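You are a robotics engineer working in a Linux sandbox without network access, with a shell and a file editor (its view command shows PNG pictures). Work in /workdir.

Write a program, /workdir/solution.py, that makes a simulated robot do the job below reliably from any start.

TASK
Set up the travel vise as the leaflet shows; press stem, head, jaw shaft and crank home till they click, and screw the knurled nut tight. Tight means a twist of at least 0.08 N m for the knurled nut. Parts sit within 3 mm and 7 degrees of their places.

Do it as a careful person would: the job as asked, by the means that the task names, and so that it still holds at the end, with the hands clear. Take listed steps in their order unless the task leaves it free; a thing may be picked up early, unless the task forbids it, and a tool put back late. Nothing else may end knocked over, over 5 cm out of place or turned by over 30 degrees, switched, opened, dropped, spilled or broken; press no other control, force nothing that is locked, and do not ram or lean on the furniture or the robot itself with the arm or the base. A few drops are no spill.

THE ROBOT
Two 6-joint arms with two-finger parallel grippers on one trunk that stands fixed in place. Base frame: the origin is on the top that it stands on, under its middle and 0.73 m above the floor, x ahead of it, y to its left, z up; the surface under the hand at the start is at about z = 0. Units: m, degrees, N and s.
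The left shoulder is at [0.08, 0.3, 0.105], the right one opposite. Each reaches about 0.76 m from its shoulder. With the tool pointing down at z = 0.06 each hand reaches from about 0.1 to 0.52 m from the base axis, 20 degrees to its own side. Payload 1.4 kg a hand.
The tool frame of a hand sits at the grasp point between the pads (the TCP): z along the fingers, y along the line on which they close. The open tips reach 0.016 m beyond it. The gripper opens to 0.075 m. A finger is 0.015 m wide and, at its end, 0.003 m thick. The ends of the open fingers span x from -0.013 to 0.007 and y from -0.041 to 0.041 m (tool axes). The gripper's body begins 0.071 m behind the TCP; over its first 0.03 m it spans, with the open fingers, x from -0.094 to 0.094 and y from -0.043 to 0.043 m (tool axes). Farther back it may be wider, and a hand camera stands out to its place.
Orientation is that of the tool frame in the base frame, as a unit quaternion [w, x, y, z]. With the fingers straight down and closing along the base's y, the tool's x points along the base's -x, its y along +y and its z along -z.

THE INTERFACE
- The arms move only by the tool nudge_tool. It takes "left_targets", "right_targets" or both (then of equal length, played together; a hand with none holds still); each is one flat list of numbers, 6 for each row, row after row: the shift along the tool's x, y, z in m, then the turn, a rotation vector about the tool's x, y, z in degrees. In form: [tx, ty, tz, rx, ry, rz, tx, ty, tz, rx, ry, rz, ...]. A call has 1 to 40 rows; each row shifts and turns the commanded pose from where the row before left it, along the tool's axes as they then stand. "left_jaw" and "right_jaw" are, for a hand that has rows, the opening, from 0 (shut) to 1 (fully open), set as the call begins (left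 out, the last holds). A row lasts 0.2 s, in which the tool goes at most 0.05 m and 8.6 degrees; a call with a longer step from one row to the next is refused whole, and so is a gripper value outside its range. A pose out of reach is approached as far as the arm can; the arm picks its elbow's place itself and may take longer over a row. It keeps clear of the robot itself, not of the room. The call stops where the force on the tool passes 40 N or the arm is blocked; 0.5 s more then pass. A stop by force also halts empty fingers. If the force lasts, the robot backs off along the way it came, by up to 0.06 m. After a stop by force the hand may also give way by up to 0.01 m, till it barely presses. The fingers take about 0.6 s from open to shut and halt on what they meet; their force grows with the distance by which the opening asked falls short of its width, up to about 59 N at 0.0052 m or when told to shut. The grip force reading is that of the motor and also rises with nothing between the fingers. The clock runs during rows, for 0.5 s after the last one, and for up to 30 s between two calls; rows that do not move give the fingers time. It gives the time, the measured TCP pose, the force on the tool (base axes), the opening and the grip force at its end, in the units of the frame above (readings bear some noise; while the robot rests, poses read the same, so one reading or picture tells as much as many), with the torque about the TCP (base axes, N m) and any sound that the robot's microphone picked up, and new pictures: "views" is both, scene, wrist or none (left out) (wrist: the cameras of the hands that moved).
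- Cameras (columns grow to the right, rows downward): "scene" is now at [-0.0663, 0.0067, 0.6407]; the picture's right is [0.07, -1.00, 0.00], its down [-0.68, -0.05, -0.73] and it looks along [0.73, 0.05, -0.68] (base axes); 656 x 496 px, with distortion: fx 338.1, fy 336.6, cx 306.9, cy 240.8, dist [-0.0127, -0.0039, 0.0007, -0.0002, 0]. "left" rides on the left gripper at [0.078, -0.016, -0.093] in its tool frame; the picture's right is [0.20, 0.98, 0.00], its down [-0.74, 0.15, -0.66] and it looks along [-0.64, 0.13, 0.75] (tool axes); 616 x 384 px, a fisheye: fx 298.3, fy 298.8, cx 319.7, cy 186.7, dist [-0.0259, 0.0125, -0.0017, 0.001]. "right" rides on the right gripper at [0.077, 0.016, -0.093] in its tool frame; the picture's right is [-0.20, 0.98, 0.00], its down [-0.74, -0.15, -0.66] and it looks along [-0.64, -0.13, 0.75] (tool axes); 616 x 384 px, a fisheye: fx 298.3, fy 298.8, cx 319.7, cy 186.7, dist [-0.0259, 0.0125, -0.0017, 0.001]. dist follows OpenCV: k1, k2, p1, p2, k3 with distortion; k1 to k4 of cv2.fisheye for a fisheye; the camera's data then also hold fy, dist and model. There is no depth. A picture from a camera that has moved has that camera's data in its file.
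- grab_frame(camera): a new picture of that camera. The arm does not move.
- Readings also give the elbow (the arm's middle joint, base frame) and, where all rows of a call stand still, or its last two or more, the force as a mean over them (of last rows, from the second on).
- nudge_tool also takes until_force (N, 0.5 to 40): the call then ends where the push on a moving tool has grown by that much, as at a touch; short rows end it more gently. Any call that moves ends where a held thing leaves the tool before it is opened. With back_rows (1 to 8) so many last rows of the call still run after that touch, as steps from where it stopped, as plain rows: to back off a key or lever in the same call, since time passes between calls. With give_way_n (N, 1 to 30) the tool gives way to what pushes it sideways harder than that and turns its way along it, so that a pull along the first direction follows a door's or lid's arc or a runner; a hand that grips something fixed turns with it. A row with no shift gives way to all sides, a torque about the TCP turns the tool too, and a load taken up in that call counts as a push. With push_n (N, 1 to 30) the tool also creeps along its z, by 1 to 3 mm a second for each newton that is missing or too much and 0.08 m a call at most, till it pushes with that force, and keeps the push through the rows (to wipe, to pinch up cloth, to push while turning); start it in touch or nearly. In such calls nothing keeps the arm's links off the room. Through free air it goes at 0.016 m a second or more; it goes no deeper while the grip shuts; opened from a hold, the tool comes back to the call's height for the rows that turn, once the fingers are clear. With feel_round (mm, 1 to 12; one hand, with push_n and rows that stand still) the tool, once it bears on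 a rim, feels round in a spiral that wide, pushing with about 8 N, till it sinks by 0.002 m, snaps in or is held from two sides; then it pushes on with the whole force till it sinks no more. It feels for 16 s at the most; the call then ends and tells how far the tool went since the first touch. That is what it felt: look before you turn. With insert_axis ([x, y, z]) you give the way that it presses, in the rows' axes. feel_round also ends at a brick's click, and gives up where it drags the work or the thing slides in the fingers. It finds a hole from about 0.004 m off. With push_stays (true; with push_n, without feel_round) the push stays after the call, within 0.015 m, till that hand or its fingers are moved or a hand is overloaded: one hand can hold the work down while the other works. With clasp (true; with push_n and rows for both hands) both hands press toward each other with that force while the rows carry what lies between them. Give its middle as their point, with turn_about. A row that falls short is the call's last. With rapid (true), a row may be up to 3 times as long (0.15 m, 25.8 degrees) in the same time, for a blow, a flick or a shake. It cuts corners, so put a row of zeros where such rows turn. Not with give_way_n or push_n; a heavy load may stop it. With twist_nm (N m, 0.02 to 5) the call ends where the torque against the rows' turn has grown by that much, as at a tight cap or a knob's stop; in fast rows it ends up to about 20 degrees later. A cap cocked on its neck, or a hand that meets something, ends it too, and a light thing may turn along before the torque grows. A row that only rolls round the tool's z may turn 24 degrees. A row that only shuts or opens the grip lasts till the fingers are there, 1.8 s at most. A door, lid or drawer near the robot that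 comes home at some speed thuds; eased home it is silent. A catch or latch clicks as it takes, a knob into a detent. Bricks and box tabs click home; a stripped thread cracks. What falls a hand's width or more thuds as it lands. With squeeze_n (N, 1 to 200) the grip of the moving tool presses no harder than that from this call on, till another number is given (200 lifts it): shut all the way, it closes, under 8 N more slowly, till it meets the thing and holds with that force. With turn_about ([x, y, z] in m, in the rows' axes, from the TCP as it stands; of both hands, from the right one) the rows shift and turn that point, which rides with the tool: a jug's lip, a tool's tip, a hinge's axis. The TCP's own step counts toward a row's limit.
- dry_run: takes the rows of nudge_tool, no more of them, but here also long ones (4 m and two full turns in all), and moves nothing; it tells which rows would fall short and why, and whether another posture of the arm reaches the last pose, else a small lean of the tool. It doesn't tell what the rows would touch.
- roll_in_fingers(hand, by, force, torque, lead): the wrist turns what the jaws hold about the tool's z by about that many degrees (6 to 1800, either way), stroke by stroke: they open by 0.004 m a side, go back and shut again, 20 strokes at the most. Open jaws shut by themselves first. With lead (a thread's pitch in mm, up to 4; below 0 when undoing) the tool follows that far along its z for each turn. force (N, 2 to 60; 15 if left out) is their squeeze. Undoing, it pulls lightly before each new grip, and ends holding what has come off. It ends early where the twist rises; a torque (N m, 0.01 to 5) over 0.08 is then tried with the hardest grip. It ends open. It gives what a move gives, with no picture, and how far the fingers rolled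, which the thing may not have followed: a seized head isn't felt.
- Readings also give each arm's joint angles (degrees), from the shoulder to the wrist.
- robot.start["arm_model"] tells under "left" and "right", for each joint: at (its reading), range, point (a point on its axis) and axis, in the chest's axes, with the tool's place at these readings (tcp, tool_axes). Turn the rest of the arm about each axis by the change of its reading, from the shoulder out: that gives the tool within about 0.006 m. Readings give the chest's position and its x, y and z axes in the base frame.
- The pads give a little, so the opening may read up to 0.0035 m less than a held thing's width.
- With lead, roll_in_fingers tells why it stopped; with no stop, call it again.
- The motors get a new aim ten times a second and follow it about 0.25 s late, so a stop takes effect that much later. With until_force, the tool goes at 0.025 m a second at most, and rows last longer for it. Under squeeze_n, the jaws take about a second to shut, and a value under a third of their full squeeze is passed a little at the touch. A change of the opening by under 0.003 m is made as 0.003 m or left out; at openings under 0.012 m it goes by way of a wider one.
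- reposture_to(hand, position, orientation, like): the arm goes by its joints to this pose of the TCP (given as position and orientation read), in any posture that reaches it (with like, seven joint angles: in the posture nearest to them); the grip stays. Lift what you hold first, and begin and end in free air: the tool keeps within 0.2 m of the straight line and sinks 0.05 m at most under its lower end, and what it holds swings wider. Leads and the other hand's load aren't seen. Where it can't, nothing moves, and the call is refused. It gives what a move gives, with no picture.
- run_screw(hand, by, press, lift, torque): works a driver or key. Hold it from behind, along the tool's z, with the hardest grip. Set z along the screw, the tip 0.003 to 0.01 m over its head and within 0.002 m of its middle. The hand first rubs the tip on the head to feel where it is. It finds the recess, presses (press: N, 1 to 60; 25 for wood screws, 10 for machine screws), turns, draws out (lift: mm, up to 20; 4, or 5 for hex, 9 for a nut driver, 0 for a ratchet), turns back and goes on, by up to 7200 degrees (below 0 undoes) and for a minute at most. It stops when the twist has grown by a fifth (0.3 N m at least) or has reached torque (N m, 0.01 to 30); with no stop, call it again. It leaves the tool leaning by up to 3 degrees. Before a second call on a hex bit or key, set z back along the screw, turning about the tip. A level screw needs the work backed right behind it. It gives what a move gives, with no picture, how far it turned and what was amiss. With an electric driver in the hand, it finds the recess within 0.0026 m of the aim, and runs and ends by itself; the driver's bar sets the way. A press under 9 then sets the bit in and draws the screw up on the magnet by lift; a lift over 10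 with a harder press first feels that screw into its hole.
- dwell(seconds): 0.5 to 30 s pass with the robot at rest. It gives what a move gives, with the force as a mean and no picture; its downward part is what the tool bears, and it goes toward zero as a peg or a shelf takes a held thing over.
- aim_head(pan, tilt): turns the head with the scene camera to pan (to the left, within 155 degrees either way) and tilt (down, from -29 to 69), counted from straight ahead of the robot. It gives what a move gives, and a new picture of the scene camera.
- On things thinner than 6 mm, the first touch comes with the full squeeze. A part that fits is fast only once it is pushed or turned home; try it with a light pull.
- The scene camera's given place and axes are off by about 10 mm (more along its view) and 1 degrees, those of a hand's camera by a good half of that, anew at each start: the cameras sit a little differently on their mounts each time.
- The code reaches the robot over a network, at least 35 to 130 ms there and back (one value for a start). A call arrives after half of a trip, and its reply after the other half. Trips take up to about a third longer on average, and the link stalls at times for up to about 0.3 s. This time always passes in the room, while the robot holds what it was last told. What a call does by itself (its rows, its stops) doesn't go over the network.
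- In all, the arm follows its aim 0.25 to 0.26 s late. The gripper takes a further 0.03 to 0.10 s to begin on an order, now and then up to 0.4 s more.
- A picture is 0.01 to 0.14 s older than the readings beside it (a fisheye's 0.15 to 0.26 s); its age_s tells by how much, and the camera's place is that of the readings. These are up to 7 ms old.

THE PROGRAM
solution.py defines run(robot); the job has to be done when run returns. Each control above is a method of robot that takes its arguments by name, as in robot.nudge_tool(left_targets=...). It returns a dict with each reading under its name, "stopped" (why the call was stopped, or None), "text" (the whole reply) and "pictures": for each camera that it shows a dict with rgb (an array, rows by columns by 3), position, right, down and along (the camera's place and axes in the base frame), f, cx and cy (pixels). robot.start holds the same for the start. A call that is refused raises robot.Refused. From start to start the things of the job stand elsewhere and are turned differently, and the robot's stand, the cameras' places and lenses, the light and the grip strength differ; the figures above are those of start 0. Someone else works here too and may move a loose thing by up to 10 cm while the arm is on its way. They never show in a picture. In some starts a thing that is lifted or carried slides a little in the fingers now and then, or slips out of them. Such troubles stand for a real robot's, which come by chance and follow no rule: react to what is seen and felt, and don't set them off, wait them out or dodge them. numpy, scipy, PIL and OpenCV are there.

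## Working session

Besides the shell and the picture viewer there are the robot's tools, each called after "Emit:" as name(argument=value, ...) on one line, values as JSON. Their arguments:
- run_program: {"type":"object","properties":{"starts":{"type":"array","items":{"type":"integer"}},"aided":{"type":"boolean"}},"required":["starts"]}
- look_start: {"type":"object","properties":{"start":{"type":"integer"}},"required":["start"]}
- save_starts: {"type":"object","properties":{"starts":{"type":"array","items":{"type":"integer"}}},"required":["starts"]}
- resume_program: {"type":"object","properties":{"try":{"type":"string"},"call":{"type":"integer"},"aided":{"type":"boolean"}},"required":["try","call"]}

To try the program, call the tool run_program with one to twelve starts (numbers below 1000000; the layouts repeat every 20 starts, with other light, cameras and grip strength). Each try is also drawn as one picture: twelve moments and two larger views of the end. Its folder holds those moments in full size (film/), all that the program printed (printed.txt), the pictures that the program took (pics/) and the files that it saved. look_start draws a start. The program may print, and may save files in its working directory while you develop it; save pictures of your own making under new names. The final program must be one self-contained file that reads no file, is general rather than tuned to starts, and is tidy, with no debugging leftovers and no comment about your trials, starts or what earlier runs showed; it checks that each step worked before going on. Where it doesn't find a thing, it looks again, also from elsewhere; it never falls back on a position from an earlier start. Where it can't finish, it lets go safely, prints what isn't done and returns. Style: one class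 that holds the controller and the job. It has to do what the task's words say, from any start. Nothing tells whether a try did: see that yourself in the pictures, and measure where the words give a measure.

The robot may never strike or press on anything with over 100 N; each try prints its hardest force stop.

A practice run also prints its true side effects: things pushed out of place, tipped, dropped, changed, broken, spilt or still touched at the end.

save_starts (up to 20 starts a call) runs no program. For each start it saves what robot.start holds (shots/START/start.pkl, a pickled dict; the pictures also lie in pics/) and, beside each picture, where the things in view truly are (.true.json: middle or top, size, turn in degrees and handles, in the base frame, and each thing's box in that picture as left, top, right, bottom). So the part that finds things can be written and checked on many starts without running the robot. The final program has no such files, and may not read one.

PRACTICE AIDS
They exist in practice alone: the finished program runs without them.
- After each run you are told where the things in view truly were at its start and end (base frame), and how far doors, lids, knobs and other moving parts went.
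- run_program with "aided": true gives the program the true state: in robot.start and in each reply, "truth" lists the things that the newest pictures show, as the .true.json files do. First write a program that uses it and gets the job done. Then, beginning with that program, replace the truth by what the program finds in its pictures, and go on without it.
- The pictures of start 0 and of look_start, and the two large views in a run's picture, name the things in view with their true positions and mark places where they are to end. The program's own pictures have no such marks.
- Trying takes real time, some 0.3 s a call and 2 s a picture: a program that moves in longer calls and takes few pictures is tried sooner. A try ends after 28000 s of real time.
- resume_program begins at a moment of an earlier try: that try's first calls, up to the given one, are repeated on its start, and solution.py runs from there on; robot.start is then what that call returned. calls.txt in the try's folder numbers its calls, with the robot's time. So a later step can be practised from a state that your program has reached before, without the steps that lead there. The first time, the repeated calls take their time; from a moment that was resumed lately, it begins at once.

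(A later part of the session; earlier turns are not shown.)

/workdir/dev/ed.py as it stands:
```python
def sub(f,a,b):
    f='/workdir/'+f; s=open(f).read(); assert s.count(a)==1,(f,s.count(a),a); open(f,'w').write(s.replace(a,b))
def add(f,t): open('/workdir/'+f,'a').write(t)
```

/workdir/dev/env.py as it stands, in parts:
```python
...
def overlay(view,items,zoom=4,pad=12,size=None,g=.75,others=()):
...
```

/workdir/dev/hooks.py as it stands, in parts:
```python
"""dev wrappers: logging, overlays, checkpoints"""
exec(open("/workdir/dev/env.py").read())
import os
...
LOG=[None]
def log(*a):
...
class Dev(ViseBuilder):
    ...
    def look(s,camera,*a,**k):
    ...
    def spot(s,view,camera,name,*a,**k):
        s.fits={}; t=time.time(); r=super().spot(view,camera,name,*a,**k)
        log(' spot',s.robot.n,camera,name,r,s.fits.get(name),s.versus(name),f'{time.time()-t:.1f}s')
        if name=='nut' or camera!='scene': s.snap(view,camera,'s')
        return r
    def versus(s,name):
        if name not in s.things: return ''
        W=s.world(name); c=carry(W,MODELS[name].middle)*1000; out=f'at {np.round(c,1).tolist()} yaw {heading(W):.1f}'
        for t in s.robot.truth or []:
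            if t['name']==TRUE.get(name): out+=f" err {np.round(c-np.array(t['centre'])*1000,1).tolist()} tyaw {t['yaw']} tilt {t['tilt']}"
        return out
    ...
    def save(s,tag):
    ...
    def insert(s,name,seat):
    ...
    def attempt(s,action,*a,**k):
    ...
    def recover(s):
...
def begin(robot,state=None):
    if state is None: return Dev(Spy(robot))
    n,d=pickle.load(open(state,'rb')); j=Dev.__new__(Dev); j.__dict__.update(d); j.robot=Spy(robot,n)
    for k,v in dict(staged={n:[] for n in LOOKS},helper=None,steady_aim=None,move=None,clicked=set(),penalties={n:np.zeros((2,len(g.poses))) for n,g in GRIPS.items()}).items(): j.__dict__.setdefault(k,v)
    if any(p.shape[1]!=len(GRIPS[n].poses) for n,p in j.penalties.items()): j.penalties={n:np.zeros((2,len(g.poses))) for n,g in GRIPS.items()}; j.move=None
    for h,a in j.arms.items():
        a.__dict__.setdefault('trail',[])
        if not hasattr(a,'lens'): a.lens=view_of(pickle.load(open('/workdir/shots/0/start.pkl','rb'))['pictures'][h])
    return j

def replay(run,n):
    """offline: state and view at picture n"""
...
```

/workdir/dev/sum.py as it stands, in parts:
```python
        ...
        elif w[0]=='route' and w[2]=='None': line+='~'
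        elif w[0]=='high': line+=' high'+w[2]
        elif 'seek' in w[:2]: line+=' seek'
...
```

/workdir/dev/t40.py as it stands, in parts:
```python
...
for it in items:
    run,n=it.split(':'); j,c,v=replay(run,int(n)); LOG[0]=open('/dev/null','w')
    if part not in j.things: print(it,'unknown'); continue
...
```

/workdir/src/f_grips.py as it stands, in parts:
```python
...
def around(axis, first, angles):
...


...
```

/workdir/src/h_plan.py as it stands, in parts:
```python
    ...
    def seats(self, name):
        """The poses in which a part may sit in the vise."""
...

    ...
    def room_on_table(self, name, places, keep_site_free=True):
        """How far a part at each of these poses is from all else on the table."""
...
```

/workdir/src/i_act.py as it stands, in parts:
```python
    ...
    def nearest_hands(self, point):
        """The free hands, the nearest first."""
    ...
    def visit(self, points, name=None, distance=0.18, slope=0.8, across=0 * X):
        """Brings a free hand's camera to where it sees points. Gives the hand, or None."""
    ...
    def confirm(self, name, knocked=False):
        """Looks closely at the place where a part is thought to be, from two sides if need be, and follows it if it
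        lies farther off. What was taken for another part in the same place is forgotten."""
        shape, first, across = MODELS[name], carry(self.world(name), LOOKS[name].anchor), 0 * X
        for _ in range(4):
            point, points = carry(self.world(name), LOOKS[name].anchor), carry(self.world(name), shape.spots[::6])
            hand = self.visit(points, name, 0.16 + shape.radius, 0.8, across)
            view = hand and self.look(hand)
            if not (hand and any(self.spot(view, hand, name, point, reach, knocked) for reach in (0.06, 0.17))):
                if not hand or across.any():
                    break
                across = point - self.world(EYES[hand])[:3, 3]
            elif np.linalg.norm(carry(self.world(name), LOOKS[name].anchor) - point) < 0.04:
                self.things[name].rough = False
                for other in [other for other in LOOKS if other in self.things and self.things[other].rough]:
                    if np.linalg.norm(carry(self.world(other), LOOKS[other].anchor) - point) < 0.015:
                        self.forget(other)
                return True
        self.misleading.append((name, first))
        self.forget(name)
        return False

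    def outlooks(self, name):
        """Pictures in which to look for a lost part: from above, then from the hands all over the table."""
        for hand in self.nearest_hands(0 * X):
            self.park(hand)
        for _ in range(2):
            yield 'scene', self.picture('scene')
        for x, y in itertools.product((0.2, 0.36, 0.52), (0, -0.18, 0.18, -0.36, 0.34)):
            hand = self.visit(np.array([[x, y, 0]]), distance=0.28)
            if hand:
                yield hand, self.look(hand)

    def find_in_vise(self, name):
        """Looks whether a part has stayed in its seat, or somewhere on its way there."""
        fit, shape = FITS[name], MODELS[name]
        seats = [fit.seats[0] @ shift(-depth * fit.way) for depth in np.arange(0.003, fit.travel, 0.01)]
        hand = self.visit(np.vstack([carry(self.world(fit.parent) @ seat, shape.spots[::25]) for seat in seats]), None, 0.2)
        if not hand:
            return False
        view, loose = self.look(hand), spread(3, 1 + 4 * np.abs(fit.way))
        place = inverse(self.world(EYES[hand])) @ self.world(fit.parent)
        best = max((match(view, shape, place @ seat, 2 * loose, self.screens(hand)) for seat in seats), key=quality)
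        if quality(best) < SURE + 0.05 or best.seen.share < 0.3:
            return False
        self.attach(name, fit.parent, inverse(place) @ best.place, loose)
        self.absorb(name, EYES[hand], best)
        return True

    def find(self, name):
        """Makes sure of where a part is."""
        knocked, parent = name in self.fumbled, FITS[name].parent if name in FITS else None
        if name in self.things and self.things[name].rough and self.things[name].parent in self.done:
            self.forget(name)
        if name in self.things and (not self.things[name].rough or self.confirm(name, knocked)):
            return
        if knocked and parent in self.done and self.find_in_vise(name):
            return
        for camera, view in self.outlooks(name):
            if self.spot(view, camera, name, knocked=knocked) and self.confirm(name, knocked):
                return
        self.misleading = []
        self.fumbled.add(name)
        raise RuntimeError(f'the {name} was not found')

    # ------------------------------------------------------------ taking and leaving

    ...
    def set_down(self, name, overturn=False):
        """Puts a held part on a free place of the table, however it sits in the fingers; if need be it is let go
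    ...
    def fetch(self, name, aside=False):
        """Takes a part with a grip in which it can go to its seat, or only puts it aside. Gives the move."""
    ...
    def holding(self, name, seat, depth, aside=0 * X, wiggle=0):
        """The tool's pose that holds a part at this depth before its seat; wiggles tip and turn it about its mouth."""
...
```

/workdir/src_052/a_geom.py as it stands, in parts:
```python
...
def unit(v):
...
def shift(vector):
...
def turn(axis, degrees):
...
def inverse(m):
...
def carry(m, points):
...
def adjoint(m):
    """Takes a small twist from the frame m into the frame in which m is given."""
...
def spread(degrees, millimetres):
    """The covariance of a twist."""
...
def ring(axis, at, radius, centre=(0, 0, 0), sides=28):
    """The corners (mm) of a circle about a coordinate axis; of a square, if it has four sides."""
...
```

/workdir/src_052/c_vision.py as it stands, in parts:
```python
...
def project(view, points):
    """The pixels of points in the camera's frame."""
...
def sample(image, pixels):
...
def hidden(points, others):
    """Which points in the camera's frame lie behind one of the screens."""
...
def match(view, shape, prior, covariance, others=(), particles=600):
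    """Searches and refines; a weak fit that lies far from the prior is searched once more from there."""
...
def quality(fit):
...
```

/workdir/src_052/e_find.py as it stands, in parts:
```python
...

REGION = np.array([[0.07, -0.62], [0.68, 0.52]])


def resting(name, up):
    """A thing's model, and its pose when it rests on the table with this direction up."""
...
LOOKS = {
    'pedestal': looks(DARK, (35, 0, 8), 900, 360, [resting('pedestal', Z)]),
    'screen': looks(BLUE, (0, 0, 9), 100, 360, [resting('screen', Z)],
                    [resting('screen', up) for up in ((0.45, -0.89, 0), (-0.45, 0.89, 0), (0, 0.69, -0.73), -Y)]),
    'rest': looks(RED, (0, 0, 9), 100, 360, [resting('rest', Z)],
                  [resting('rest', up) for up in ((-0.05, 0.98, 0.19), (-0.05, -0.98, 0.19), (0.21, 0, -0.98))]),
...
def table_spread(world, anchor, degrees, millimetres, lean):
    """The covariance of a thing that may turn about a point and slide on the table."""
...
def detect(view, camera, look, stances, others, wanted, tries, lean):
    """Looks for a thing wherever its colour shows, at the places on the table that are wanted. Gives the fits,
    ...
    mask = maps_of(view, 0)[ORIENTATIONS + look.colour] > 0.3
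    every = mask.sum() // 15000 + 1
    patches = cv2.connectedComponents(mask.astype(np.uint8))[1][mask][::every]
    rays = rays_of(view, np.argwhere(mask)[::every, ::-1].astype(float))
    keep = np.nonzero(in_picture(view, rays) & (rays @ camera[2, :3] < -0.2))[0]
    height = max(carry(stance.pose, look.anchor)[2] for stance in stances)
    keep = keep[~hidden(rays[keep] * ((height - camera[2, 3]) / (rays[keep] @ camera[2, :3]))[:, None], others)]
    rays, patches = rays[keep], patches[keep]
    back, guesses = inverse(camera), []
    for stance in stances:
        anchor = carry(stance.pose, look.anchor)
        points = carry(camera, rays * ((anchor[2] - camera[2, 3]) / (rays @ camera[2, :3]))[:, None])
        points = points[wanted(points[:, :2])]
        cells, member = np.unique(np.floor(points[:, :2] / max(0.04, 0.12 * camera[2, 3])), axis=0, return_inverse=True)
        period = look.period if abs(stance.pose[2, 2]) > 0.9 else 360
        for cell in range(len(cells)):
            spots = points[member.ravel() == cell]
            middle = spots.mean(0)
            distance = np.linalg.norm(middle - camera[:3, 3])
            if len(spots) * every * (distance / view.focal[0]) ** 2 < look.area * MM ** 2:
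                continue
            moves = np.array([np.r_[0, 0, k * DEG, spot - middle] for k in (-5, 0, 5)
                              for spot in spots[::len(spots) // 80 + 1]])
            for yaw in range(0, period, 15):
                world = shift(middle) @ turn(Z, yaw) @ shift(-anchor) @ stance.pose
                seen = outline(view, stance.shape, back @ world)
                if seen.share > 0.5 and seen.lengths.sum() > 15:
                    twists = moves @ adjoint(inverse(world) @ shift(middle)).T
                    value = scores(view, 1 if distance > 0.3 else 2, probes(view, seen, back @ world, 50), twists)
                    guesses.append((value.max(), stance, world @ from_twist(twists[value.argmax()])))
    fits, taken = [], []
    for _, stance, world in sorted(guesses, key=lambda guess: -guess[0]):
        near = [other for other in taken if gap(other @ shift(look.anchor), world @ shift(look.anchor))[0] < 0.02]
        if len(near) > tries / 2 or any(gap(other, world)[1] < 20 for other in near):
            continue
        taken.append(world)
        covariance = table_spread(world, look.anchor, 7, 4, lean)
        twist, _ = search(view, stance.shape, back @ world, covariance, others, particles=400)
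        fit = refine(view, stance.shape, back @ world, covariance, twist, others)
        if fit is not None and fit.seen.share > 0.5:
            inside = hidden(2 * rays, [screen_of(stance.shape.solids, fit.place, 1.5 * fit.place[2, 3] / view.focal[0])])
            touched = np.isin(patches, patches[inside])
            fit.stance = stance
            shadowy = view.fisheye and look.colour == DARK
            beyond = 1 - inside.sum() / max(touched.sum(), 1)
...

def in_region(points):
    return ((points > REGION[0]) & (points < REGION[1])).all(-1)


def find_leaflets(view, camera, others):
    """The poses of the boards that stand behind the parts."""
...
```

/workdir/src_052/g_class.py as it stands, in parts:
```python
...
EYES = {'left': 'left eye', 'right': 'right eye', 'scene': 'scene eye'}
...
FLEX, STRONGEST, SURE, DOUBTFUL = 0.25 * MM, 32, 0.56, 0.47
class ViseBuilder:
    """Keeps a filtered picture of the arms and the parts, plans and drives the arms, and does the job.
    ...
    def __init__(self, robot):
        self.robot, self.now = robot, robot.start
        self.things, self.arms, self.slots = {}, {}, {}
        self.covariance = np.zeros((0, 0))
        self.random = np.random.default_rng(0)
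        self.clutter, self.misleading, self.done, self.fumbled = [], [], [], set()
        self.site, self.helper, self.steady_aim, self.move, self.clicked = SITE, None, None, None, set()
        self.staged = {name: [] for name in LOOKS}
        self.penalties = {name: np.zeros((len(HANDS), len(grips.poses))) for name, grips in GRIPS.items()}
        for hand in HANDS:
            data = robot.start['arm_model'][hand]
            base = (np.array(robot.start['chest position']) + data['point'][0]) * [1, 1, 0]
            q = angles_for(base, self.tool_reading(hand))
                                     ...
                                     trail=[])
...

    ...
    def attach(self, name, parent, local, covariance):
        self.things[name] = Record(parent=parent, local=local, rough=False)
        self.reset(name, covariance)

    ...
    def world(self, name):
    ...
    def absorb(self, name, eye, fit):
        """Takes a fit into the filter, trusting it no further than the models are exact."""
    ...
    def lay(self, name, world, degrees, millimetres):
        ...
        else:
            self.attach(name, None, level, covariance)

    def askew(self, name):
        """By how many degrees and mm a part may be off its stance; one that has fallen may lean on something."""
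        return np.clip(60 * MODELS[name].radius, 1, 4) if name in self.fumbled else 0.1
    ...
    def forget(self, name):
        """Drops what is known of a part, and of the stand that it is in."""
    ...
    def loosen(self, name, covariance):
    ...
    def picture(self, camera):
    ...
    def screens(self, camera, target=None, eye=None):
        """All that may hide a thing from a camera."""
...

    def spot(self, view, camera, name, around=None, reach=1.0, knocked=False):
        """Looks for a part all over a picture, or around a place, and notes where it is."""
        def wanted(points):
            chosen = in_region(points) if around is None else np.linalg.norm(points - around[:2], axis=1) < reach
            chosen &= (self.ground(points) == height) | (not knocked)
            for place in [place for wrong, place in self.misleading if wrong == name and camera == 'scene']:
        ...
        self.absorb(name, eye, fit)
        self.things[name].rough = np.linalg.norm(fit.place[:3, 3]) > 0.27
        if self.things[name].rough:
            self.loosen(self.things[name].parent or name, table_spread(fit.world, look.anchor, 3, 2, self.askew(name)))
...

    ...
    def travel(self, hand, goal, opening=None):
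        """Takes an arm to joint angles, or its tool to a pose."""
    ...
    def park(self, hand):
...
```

```bash
cd /workdir; for s in 28 33; do grep -n "forced drop shaft" -A32 runs/052_start$s/log.txt | grep -v "^.*look\|settle\|route" | cut -c1-120 | head -16; done; grep -n "forced drop pedestal" -A14 runs/052_start20/log.txt | cut -c1-150
```

```text
197:TROUBLE forced drop shaft [ 214. -129.  158.]
198- jaw 648 right 0 -> 0.0 44.1
199-TROUBLE 648 dropped follow < travel < insert < insert < mount
200-== checkpoint t648 call 648 t 893.1 offs [[1.6, 1.3, -0.3, 3.8, 0.9, 1.1], [1.6, 0.4, -0.4, -0.1, 1.1, -2.9]]
202- spot 653 scene shaft True shaf 61 d8.7,0.3 at [257.5, -158.9, 23.8] yaw -62.8 err [39.5, -20.9, -70.2] tyaw -14.0 t
204- spot 655 right shaft False None at [257.8, -158.6, 23.8] yaw -62.8 err [39.8, -20.6, -70.2] tyaw -14.0 tilt 72 0.0s
205- spot 655 right shaft False None at [257.8, -158.6, 23.8] yaw -62.8 err [39.8, -20.6, -70.2] tyaw -14.0 tilt 72 0.8s
207- spot 657 right shaft False None at [257.9, -158.6, 23.8] yaw -62.8 err [39.9, -20.6, -70.2] tyaw -14.0 tilt 72 0.1s
208- spot 657 right shaft False None at [257.9, -158.6, 23.8] yaw -62.8 err [39.9, -20.6, -70.2] tyaw -14.0 tilt 72 0.1s
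209- spot 658 scene shaft True shaf 56 d17.1,0.6 at [495.4, 523.8, 23.5] yaw -89.6 err [277.4, 661.8, -70.5] tyaw -14.0 
211- spot 660 left shaft False None at [495.4, 523.8, 23.5] yaw -89.6 err [277.4, 661.8, -70.5] tyaw -14.0 tilt 72 0.1s
212- spot 660 left shaft False None at [495.4, 523.8, 23.5] yaw -89.6 err [277.4, 661.8, -70.5] tyaw -14.0 tilt 72 0.0s
214- spot 662 left shaft False None at [495.4, 523.8, 23.5] yaw -89.6 err [277.4, 661.8, -70.5] tyaw -14.0 tilt 72 0.1s
215- spot 662 left shaft False None at [495.4, 523.8, 23.5] yaw -89.6 err [277.4, 661.8, -70.5] tyaw -14.0 tilt 72 0.4s
217- spot 664 left shaft False None  2.9s
219- spot 666 right shaft False None  1.1s
170:TROUBLE forced drop shaft [ 222. -107.  184.]
171- jaw 537 right 0 -> 0.0 41.0
172-TROUBLE 537 dropped follow < travel < insert < insert < mount
173-== checkpoint t537 call 537 t 681.7 offs [[-2.2, 0.6, -1.1, -2.1, -2.4, -2.3], [-2.8, 0.5, 0.1, 1.6, -0.7, 0.3]]
175- spot 542 scene shaft False None  3.6s
176- spot 543 scene shaft False None  3.0s
178- spot 545 left shaft False None  2.5s
180- spot 547 right shaft False None  3.4s
182- spot 549 left shaft False None  4.0s
184- spot 553 right shaft False None  1.4s
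186- spot 556 left shaft False None  2.2s
188- spot 558 right shaft False None  1.7s
190- spot 560 left shaft False None  3.5s
192- spot 562 right shaft False None  1.3s
194- spot 564 left shaft False None  3.7s
196- spot 566 left shaft False None  0.7s
21:TROUBLE forced drop pedestal [250.   4.  92.]
22- jaw 22 right 0 -> 0.0 45.7
23-TROUBLE 22 dropped follow < travel < put < set_pedestal
24-== checkpoint t22 call 22 t 57.3 offs [[0.1, -0.1, 0.0, 1.9, -1.9, 0.1], [-0.2, 0.2, 0.2, 1.2, 0.6, -0.1]]
25- spot 25 scene pedestal False None  1.9s
26- spot 26 scene pedestal False None  1.6s
27- look 28 l   
28- spot 28 left pedestal False None  0.1s
29- look 30 r   
30- spot 30 right pedestal True pede 64 d5.3,10.0 at [266.3, -17.5, 18.0] yaw -95.4 err [3.3, 7.5, -13.0] tyaw -97.0 tilt 22 1.5s
31- look 32 r   
32- spot 32 right pedestal False None at [266.3, -17.5, 18.0] yaw -95.4 err [3.3, 7.5, -13.0] tyaw -97.0 tilt 22 0.6s
33- spot 32 right pedestal False None at [266.3, -17.5, 18.0] yaw -95.4 err [3.3, 7.5, -13.0] tyaw -97.0 tilt 22 0.7s
34- look 35 r   
35- spot 35 right pedestal False None at [266.3, -17.5, 18.0] yaw -95.4 err [3.3, 7.5, -13.0] tyaw -97.0 tilt 22 0.8s
```

```bash
cd /workdir; python - <<'E'
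import cv2,glob,numpy as np
ims=[]
for r,n in (('052_start28',655),('052_start28',657),('052_start28',666),('052_start33',545),('052_start33',547),('052_start20',32)):
    im=cv2.imread(sorted(glob.glob(f'runs/{r}/o{n:03d}_*.jpg'))[0]); im=cv2.resize(im,(800,499),interpolation=cv2.INTER_AREA); cv2.putText(im,f'{r} {n}',(5,20),0,.7,(0,255,255),2); ims.append(im)
cv2.imwrite('v/a.jpg',np.vstack([np.hstack(ims[i:i+2]) for i in (0,2,4)]))
E
```

```text
(no output)
```

View /workdir/v/a.jpg

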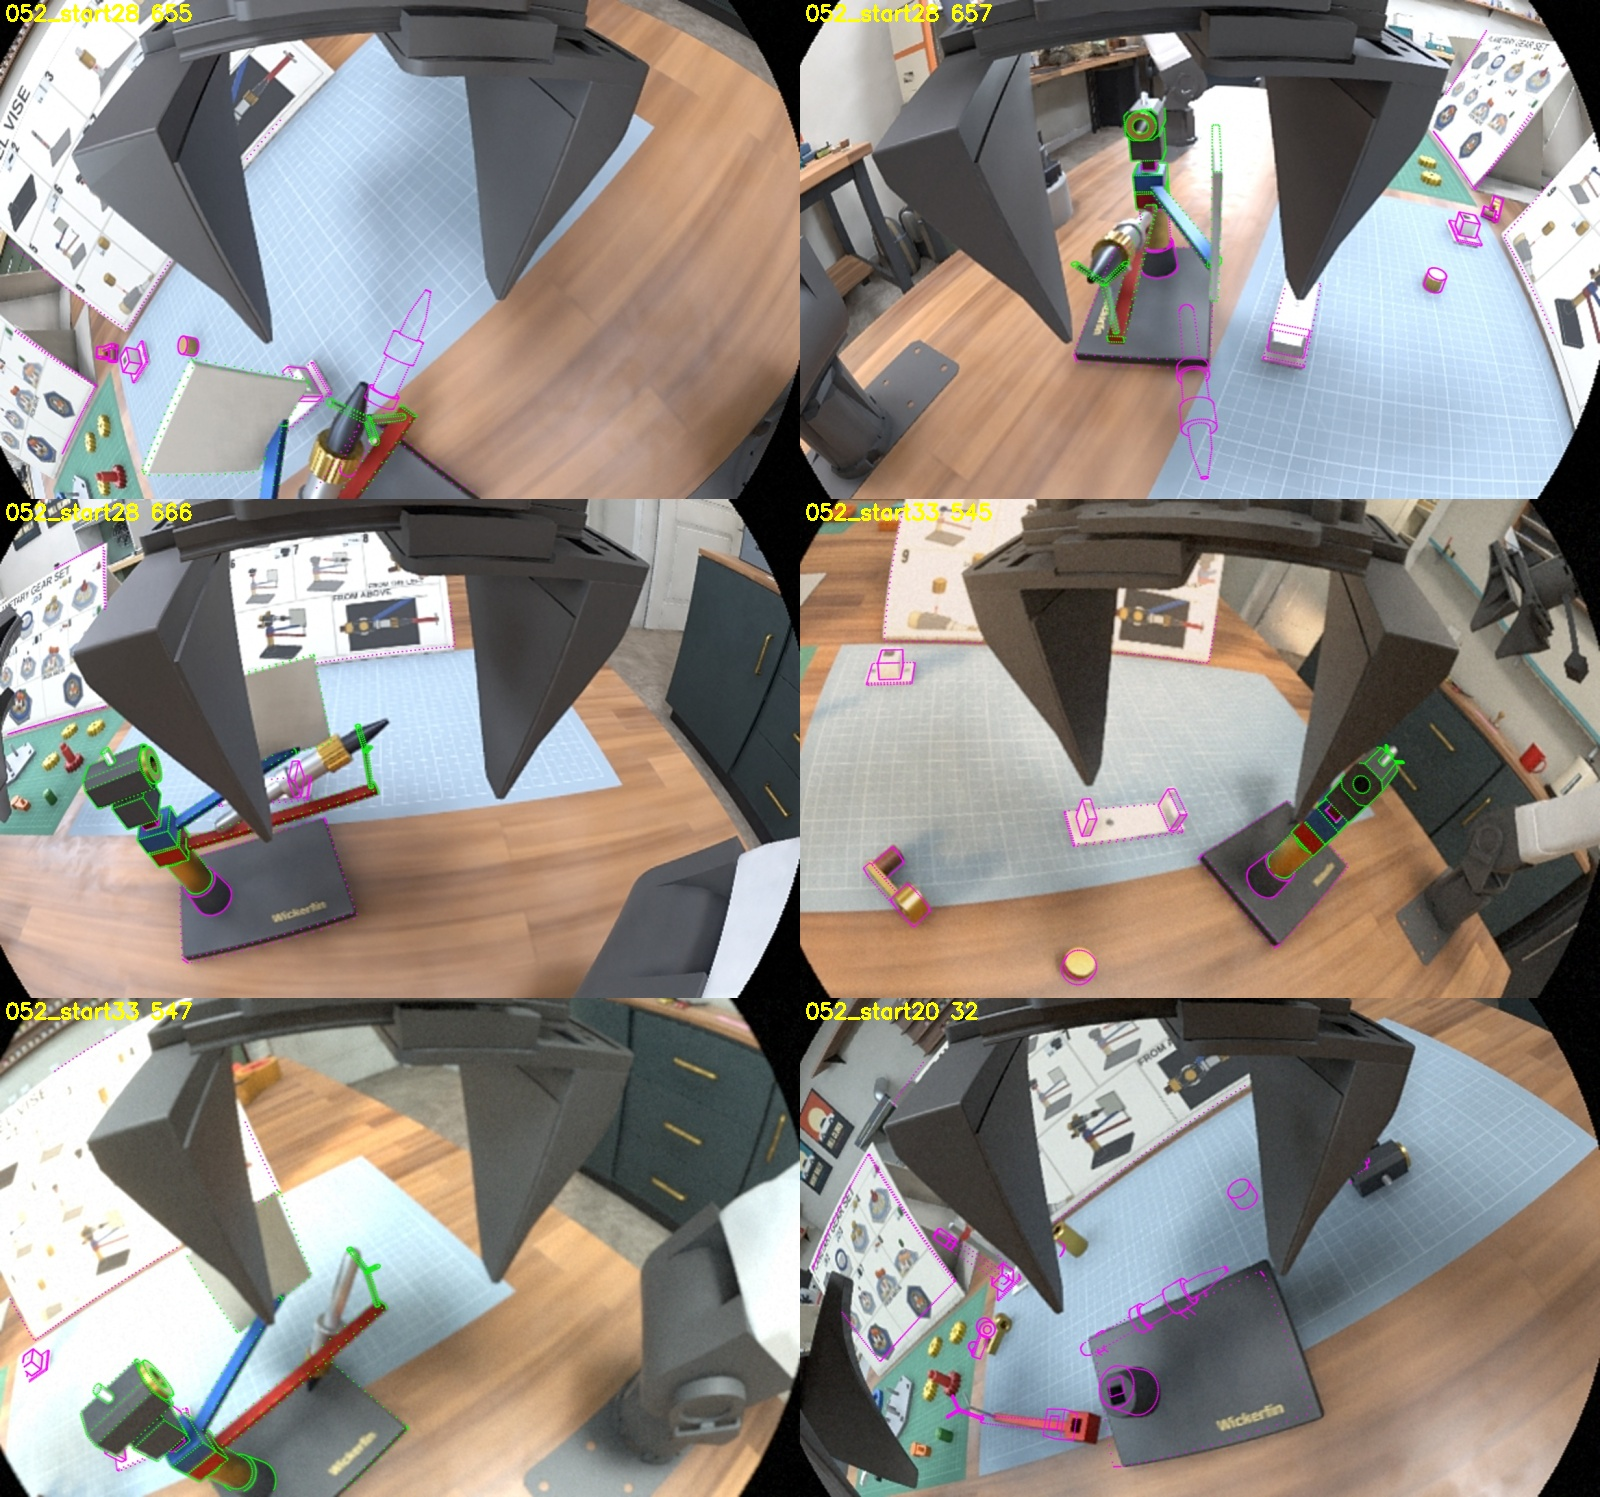

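```bash
cd /workdir; python - <<'E'
import sys; sys.path.insert(0,'dev')
from ed import *
sub('src/e_find.py','''            moves = np.array([np.r_[0, 0, k * DEG, spot - middle] for k in (-5, 0, 5)
                              for spot in spots[::len(spots) // 80 + 1]])
            for yaw in range(0, period, 15):
''','''            moves = np.array([np.r_[tip, spot - middle] for tip in tips for spot in spots[::len(spots) // places + 1]])
            for yaw in range(0, period, step):
''')
sub('src/e_find.py','''    back, guesses = inverse(camera), []
''','''    back, guesses = inverse(camera), []
    step, places, tips = 15, 80, np.outer((-5, 0, 5), Z * DEG)
    if lean >= TUMBLED:
        step, places, tips = 30, 12, np.random.default_rng(0).uniform(-17, 17, (80, 3)) * DEG
''')
sub('src/e_find.py','''table_spread(world, look.anchor, 7, 4, lean)''','''table_spread(world, look.anchor, 7, max(lean, 4), lean)''')
sub('src/e_find.py','''REGION = np.array([[0.07, -0.62], [0.68, 0.52]])
''','''REGION = np.array([[0.07, -0.62], [0.68, 0.52]])
TUMBLED = 8
SPHERE = [turn(Z, 137.5 * k)[:3, :3] @ turn(Y, np.arccos((k - 19.5) / 20) / DEG)[:3, 2] for k in range(40)]
''')
E
cat > dev/t43.py <<'E'
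from hooks import *
ims=[]
for it in sys.argv[1:]:
    run,n,name,x,y=it.split(':'); j,c,v=replay(run,int(n)); ViseBuilder.look(j,c,view=v); j.things.pop(name,None)
    around_=np.array([float(x),float(y)])*MM; t=time.time(); fits=[]; eye=j.world(EYES[c]); look=LOOKS[name]
    st=[resting(name,u) for u in SPHERE]
    for h in (0,.025,.05,.075):
        fits+=detect(v,shift(-h*Z)@eye,look,st,j.screens(c,name),lambda p:np.linalg.norm(p-around_,axis=1)<.12,12,TUMBLED)
    fits.sort(key=lambda f:-f.worth); print(it,f'{time.time()-t:.1f}s')
    for f in fits[:5]:
        W=eye@f.place; print('  ',f'{f.worth:.2f} q {quality(f):.2f} share {f.seen.share:.2f}',np.round(carry(W,MODELS[name].middle)*1000),np.round(W[2,:3],2),'room',np.round(j.room_on_table(name,W[None],False)*1000,1),'low',round(carry(W,HULLS[name])[:,2].min()*1000))
    if fits: ims.append(overlay(v,[(MODELS[name],fits[0].place)],size=(400,400),pad=25))
cv2.imwrite('/workdir/v/a.jpg',np.hstack(ims))
E
cd dev; python t43.py 052_start28:657:shaft:214:-129 052_start28:666:shaft:214:-129 052_start33:547:shaft:222:-107 052_start20:32:pedestal:250:4
```

```text
052_start28:657:shaft:214:-129 17.9s
   0.66 q 0.66 share 0.96 [ 209. -129.   88.] [ 0.29  0.94 -0.2 ] room [-6.5] low 67
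   0.64 q 0.64 share 0.98 [ 211. -132.   90.] [ 0.29 -0.93 -0.24] room [-5.7] low 69
   0.40 q 0.49 share 0.68 [162. -59.  40.] [ 0.13  0.3  -0.94] room [-1.6] low 27
   0.38 q 0.48 share 0.69 [153. -44.  31.] [0.08 0.46 0.89] room [3.7] low 21
   0.36 q 0.58 share 0.86 [171. -72.  51.] [-0.51 -0.55 -0.66] room [-1.1] low 19
052_start28:666:shaft:214:-129 29.3s
   0.62 q 0.62 share 0.88 [ 199. -141.  113.] [ 0.09 -0.74 -0.67] room [-0.2] low 103
   0.60 q 0.60 share 0.90 [ 231. -141.   86.] [0.54 0.81 0.23] room [-1.9] low 50
   0.59 q 0.59 share 0.90 [ 212. -138.  101.] [ 0.11  0.22 -0.97] room [-4.5] low 90
   0.58 q 0.58 share 0.90 [ 214. -137.   98.] [ 0.01 -0.96  0.29] room [-0.4] low 89
   0.57 q 0.57 share 0.89 [ 217. -136.   96.] [-0.06  0.56 -0.83] room [7.1] low 85
052_start33:547:shaft:222:-107 25.3s
   0.63 q 0.63 share 0.75 [ 220. -157.   62.] [-0.85 -0.07 -0.52] room [-2.7] low 10
   0.63 q 0.63 share 0.71 [ 223. -157.   58.] [-0.84 -0.53  0.1 ] room [-5.7] low 6
   0.63 q 0.63 share 0.72 [ 223. -157.   58.] [-0.84 -0.24  0.48] room [-5.] low 6
   0.62 q 0.62 share 0.71 [ 225. -157.   57.] [-0.84  0.18 -0.51] room [-3.8] low 5
   0.60 q 0.60 share 0.69 [ 224. -157.   58.] [-0.84  0.54 -0.01] room [-5.] low 6
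052_start20:32:pedestal:250:4 13.3s
   0.87 q 0.89 share 1.00 [257. -25.  29.] [-0.01  0.36  0.93] room [-3.] low -3
   0.86 q 0.89 share 1.00 [265. -26.   7.] [-0.01 -0.37 -0.93] room [-2.5] low -12
   0.85 q 0.89 share 1.00 [265. -26.   7.] [-0.01 -0.37 -0.93] room [-2.5] low -12
   0.85 q 0.89 share 1.00 [265. -26.   7.] [ 0.01  0.37 -0.93] room [-2.5] low -13
   0.84 q 0.88 share 1.00 [265. -26.   8.] [-0.01 -0.36 -0.93] room [-2.5] low -12
```

View /workdir/v/a.jpg

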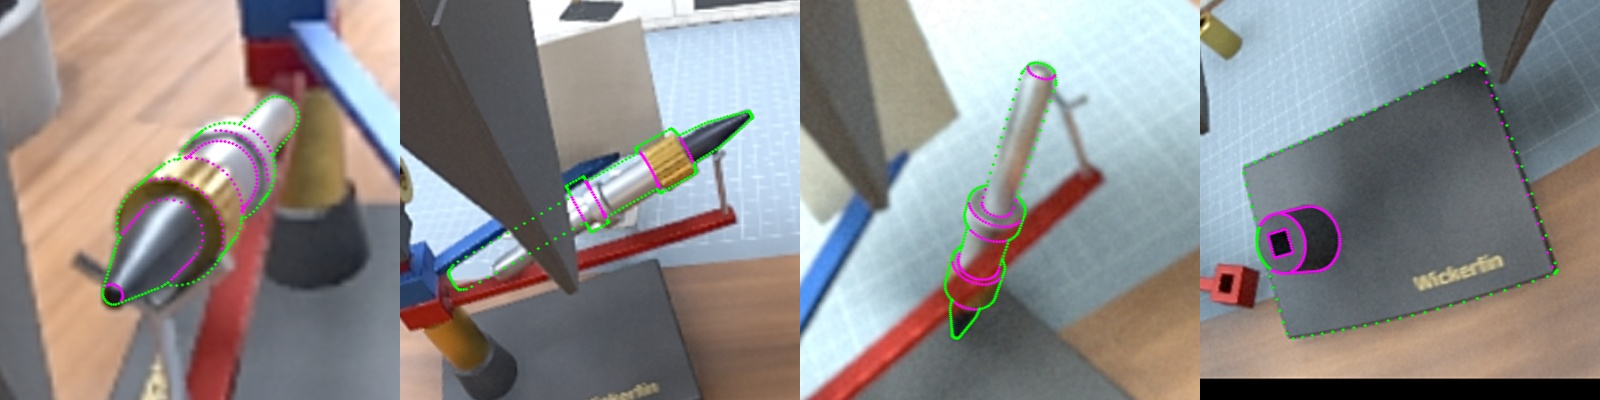

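```bash
cd /workdir; python - <<'E'
import sys; sys.path.insert(0,'dev')
from ed import *
s=open('src/i_act.py').read()
a=s.index('    def outlooks(self, name):'); b=s.index('    def find_in_vise(self, name):')
s=s[:a]+'''    def outlooks(self, last):
        """Pictures in which to look for a lost part, each with the reach round its last place that is searched in it:
        from above, then from the hands, there first and then all over the table."""
        for hand in self.nearest_hands(0 * X):
            self.park(hand)
        for reach in (0.2, 1):
            yield 'scene', self.picture('scene'), reach
        for place in [last * [1, 1, 0], *sorted(LOOKOUTS, key=lambda place: np.linalg.norm(place - last))]:
            hand = self.visit(place[None], distance=0.28)
            if hand:
                yield hand, self.look(hand), 1

'''+s[b:]
a=s.index('    def find(self, name):'); b=s.index('    # ------------------------------------------------------------ taking and leaving')
s=s[:a]+'''    def perches(self, name, hand, place):
        """The likeliest poses, round a place, in which a hand's picture shows a part resting on other things."""
        view, eye, fits = self.look(hand), self.world(EYES[hand]), []
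        for height in np.arange(4) * 0.025:
            fits += detect(view, shift(-height * Z) @ eye, LOOKS[name], [resting(name, up) for up in SPHERE],
                           self.screens(hand, name), lambda points: np.linalg.norm(points - place[:2], axis=1) < 0.13,
                           12, TUMBLED)
        worlds = [eye @ fit.place for fit in sorted(fits, key=lambda fit: -fit.worth) if fit.worth > SURE - 0.03]
        return [world for world in worlds if abs(self.room_on_table(name, world[None], False)[0]) < 0.012
                and carry(world, HULLS[name])[:, 2].min() > -8 * MM][:5]

    def find_perched(self, name, place):
        """Looks round a place for a part that rests on other things, in any attitude. What one picture suggests has to
        show from two more sides."""
        shape, about = MODELS[name], adjoint(shift(LOOKS[name].anchor))
        loose, known = about @ spread(8, 6) @ about.T, [self.world(name)] if name in self.things else []
        for across in around(Z, X, (0, 90, 45))[:1 if known else 3]:
            hand = self.visit(np.array([[*place[:2], z] for z in (0.01, 0.04, 0.07)]), name, 0.26, 0.75, across)
            guesses = known + (self.perches(name, hand, place) if hand else [])
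            for final in (False, True) if guesses else ():
                points = carry(guesses[0], shape.spots[::6])
                across = points.mean(0) - self.world(EYES[hand or 'scene'])[:3, 3]
                hand = self.visit(points, name, 0.16 + shape.radius, 0.7, across)
                if not hand:
                    break
                view, eye = self.look(hand), self.world(EYES[hand])
                fit = max((match(view, shape, inverse(eye) @ guess, loose, self.screens(hand, name), 1500)
                           for guess in guesses), key=quality)
                if quality(fit) < SURE or fit.seen.share < 0.3:
                    break
                guesses = [eye @ fit.place]
                self.attach(name, None, guesses[0], loose)
                self.absorb(name, EYES[hand], fit)
                if final:
                    return True
            if name in self.things and not known:
                self.forget(name)
        return False

    def orient_nut(self):
        """Looks at one end of the nut, and turns its model over if the dark hole says so."""
        shape = MODELS['nut']
        hand = self.visit(carry(self.world('nut'), shape.spots[::6]), 'nut', 0.17, 0.7, np.cross(self.world('nut')[:3, 2], Z))
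        view = hand and self.look(hand, 'nut')
        if hand and view.seen['nut']:
            place = inverse(self.world(EYES[hand])) @ self.world('nut')
            facing = place[:3, 2] @ unit(place[:3, 3])
            middle, rim = (carry(place, ring(Z, 0, radius) * MM + (facing < 0) * 2 * shape.middle) for radius in (1, 6))
            holed = np.divide(*(np.median(sample(view.rgb, project(view, points))) for points in (middle, rim))) < 0.65
            if abs(facing) > 0.35 and not hidden(middle, self.screens(hand, 'nut')).any() and holed != (facing > 0):
                turn_over = shift(shape.middle) @ turn(X, 180) @ shift(-shape.middle)
                self.attach('nut', None, self.world('nut') @ turn_over, spread(2, 1))
                self.look(hand, 'nut', view=view)

    def hunt(self, name):
        """Looks for a part wherever it may have got to. True once it is found."""
        knocked, last = name in self.fumbled, self.last_places.get(name, 0.35 * X)
        if knocked and name in FITS and FITS[name].parent in self.done and self.find_in_vise(name):
            return True
        for k, (camera, view, reach) in enumerate(self.outlooks(last)):
            if self.spot(view, camera, name, last, reach, knocked) and self.confirm(name, knocked):
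                return True
            if knocked and k == 3 and self.find_perched(name, last):
                return True
        return knocked and self.find_perched(name, carry(self.site, 0.06 * X))

    def find(self, name):
        """Makes sure of where a part is."""
        if name in self.things and not self.things[name].rough:
            return
        if name in self.things and self.things[name].parent in self.done:
            self.forget(name)
        if not (name in self.things and self.confirm(name, name in self.fumbled) or self.hunt(name)):
            self.misleading = []
            self.fumbled.add(name)
            raise RuntimeError(f'the {name} was not found')
        if name in self.fumbled and self.things[name].parent is None:
            if self.things[name].laid and self.room_on_table(name, self.world(name)[None], False)[0] < 1 * MM:
                self.find_perched(name, carry(self.world(name), LOOKS[name].anchor))
            if name == 'nut':
                self.orient_nut()

'''+s[b:]
open('src/i_act.py','w').write(s)
sub('src/e_find.py','TUMBLED = 8\n','''LOOKOUTS = np.array([*itertools.product((0.2, 0.36, 0.52), (0, -0.18, 0.18, -0.36, 0.34), [0]),
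                     (0.07, 0.15, 0), (0.07, -0.15, 0)])
TUMBLED = 8
''')
sub('src/e_find.py','''def in_region(points):
    return ((points > REGION[0]) & (points < REGION[1])).all(-1)


''','')
sub('src/g_class.py','''    def spot(self, view, camera, name, around=None, reach=1.0, knocked=False):
        """Looks for a part all over a picture, or around a place, and notes where it is."""
        def wanted(points):
            chosen = in_region(points) if around is None else np.linalg.norm(points - around[:2], axis=1) < reach
''','''    def spot(self, view, camera, name, near=0 * X, reach=1.0, knocked=False):
        """Looks for a part in a picture, within a reach of a place, and notes where it is."""
        def wanted(points):
            chosen = ((points > REGION[0] - [0.13 * knocked, 0]) & (points < REGION[1])).all(-1)
            chosen &= np.linalg.norm(points - near[:2], axis=1) < reach
''')
sub('src/g_class.py','Record(parent=parent, local=local, rough=False)','Record(parent=parent, local=local, rough=False, laid=False)')
sub('src/g_class.py','''            self.attach(name, None, level, covariance)

''','''            self.attach(name, None, level, covariance)
        self.things[name].laid = True

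''')
sub('src/g_class.py','''        self.staged = {name: [] for name in LOOKS}
''','''        self.staged, self.last_places = {name: [] for name in LOOKS}, {}
''')
sub('src/j_job.py','''        self.forget(name)
        self.fumbled.add(name)
''','''        self.last_places[name] = carry(self.world(name), MODELS[name].middle)
        self.forget(name)
        self.fumbled.add(name)
''')
sub('src/g_class.py','''        self.things[name].rough = np.linalg.norm(fit.place[:3, 3]) > 0.27
''','''        self.things[name].rough = np.linalg.norm(fit.place[:3, 3]) > 0.27
''')
sub('dev/hooks.py',"dict(staged=","dict(last_places={},staged=")
sub('dev/hooks.py',"    for h,a in j.arms.items():\n        a.__dict__","    for t in j.things.values(): t.__dict__.setdefault('laid',True)\n    for h,a in j.arms.items():\n        a.__dict__")
sub('dev/hooks.py',"    def versus(s,name):","""    def perches(s,name,*a):
        t=time.time(); r=super().perches(name,*a); log(' perches',s.robot.n,name,[np.round(carry(w,MODELS[name].middle)*1000).tolist() for w in r],f'{time.time()-t:.0f}s'); return r
    def find_perched(s,name,*a):
        r=super().find_perched(name,*a); log('PERCH',s.robot.n,name,r,s.versus(name),np.round(s.world(name)[2,:3],2) if name in s.things else ''); return r
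    def orient_nut(s):
        b=s.world('nut')[:3,2]; super().orient_nut(); log('ORIENT',s.robot.n,np.round(b,1),np.round(s.world('nut')[:3,2],1),s.versus('nut'))
    def versus(s,name):""")
sub('dev/sum.py',"        elif w[0]=='high'","        elif w[0]=='PERCH': line+=' perch'+w[3][0]\n        elif w[0]=='high'")
E
grep -n "in_region" src/*.py
cat > dev/t44.py <<'E'
from hooks import *
out={}
for f in sorted(glob.glob('/workdir/runs/05[12]*/log.txt')):
    run=f.split('/')[-2]; k=0
    for l in open(f):
        w=l.split()
        if w and w[0]=='spot' and w[2]!='scene' and w[3]=='nut' and w[4]=='True' and 'tilt' in w and k<9:
            tilt=int(w[w.index('tilt')+1]); k+=1
            j,c,v=replay(run,int(w[1])); LOG[0]=open('/dev/null','w')
            if 'nut' not in j.things: continue
            ViseBuilder.look(j,c,view=v)
            if not ViseBuilder.spot(j,v,c,'nut',carry(j.world('nut'),LOOKS['nut'].anchor),.06,True): continue
            place=inverse(j.world(EYES[c]))@j.world('nut'); facing=place[:3,2]@unit(place[:3,3])
            m,r=(carry(place,ring(Z,0,x)*MM+(facing<0)*2*MODELS['nut'].middle) for x in (1,6))
            out.setdefault(int(round(tilt/90))*90,[]).append((round(float(np.divide(*(np.median(sample(v.rgb,project(v,p))) for p in (m,r)))),2),round(abs(facing),2)))
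for k,v in out.items(): print(k,' '.join(f'{a}/{b}' for a,b in sorted(v)))
E
cd dev; python t44.py
```

```text
0 0.95/0.77 0.97/0.7 0.97/0.77 0.98/0.8 0.98/0.8 0.98/0.82 0.98/0.82 0.98/0.86 0.99/0.78 0.99/0.79 0.99/0.79 0.99/0.8 0.99/0.81 0.99/0.83 0.99/0.84 0.99/0.85 0.99/0.86 1.0/0.79 1.0/0.79 1.0/0.8 1.0/0.81 1.0/0.82 1.0/0.83 1.0/0.85 1.01/0.74 1.01/0.81 1.01/0.82
90 0.02/0.53 0.06/0.57 0.18/0.52 0.47/0.39 0.84/0.13 0.87/0.57 0.96/0.44 0.99/0.63 1.02/0.08 1.02/0.56 1.04/0.6 1.04/0.62 1.04/0.63 1.05/0.59 1.06/0.59 1.07/0.07 1.09/0.04
180 0.05/0.81 0.09/0.79 0.12/0.79 0.14/0.79 0.15/0.77 0.17/0.8 0.18/0.8 0.18/0.81 0.19/0.77 0.19/0.81 0.21/0.8
```

```bash
cd /workdir; python - <<'E'
import sys; sys.path.insert(0,'dev')
from ed import *
s=open('src/i_act.py').read()
a=s.index('    def find_perched(self, name, place):'); b=s.index('    def hunt(self, name):')
s=s[:a]+'''    def step_aside(self, name, world, hand):
        """Brings a camera to where it sees a part from another side than this hand's does. Gives its hand, or None."""
        points = carry(world, MODELS[name].spots[::6])
        across = points.mean(0) - self.world(EYES[hand])[:3, 3]
        return self.visit(points, name, 0.16 + MODELS[name].radius, 0.7, across)

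    def find_perched(self, name, place):
        """Looks round a place for a part that rests on other things, in any attitude. What one picture suggests has to
        show from two more sides."""
        about, known = adjoint(shift(LOOKS[name].anchor)), [self.world(name)] if name in self.things else []
        loose = about @ spread(8, 6) @ about.T
        for across in around(Z, X, (0, 90, 45))[:1 if known else 3]:
            hand = self.visit(np.array([[*place[:2], z] for z in (0.01, 0.04, 0.07)]), name, 0.26, 0.75, across)
            guesses = hand and known + self.perches(name, hand, place)
            hand = guesses and self.step_aside(name, guesses[0], hand)
            if not hand:
                continue
            view, eye = self.look(hand), self.world(EYES[hand])
            fit = max((match(view, MODELS[name], inverse(eye) @ guess, loose, self.screens(hand, name), 1500)
                       for guess in guesses), key=quality)
            if quality(fit) > SURE and fit.seen.share > 0.3:
                self.attach(name, None, eye @ fit.place, loose)
                self.absorb(name, EYES[hand], fit)
                self.loosen(name, loose / 9)
                hand = self.step_aside(name, self.world(name), hand)
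                if hand and self.look(hand, name).seen[name] or known:
                    return True
                self.forget(name)
        return False

    def orient_nut(self):
        """Looks at one end of the nut, and turns its model over if the dark hole says so."""
        shape, nut, slot = MODELS['nut'], self.things['nut'], self.slots['nut']
        hand = self.visit(carry(nut.local, shape.spots[::6]), 'nut', 0.17, 0.7, np.cross(nut.local[:3, 2], Z))
        view = hand and self.look(hand, 'nut')
        if hand and view.seen['nut']:
            place = inverse(self.world(EYES[hand])) @ nut.local
            facing = place[:3, 2] @ unit(place[:3, 3])
            middle, rim = (carry(place, ring(Z, 0, radius) * MM + (facing < 0) * 2 * shape.middle) for radius in (1, 6))
            holed = np.divide(*(np.median(sample(view.rgb, project(view, points))) for points in (middle, rim))) < 0.65
            if abs(facing) > 0.35 and not hidden(middle, self.screens(hand, 'nut')).any() and holed != (facing > 0):
                over = shift(shape.middle) @ turn(X, 180) @ shift(-shape.middle)
                nut.local = nut.local @ over
                self.covariance[slot] = adjoint(over) @ self.covariance[slot]
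                self.covariance[:, slot] = self.covariance[:, slot] @ adjoint(over).T

'''+s[b:]
open('src/i_act.py','w').write(s)
E
cat > dev/cycle.sh <<'G'
#!/bin/bash
# cycle.sh "['nut']" K : drops parts K times without building
cat > /workdir/solution.py <<F
import sys; sys.path.insert(0,'/workdir/dev')
from hooks import *
def run(robot):
    s=int(os.getcwd().split('start')[-1]); r=np.random.default_rng(s); j=begin(robot); j.attempt(j.overview); j.attempt(j.set_pedestal); j.done.append('pedestal'); names=$1
    def cycle(name,last):
        m=j.fetch(name); j.move=None; j.look(m.hand); log('HELD',j.robot.n,name,j.versus(name))
        if last: j.set_down(name); return
        j.drops={name:[r.uniform(.3,1)]}
        try: j.travel(m.hand,j.holding(name,FITS[name].seats[m.seat],FITS[name].travel+.012))
        except RuntimeError as e: pass
    for k in range($2+1):
        for _ in range(4):
            try: j.recover(); cycle(names[s%len(names)],k==$2); break
            except Exception as e:
                import traceback; log('TROUBLE',j.robot.n,repr(e),' < '.join(f.name for f in traceback.extract_tb(e.__traceback__)[:0:-1])); j.save(f't{j.robot.n}')
        else: log('GAVE UP'); break
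F
G
bash dev/cycle.sh "['nut']" 5; cat solution.py | head -5
```

```text
import sys; sys.path.insert(0,'/workdir/dev')
from hooks import *
def run(robot):
    s=int(os.getcwd().split('start')[-1]); r=np.random.default_rng(s); j=begin(robot); j.attempt(j.overview); j.attempt(j.set_pedestal); j.done.append('pedestal'); names=['nut']
    def cycle(name,last):
```

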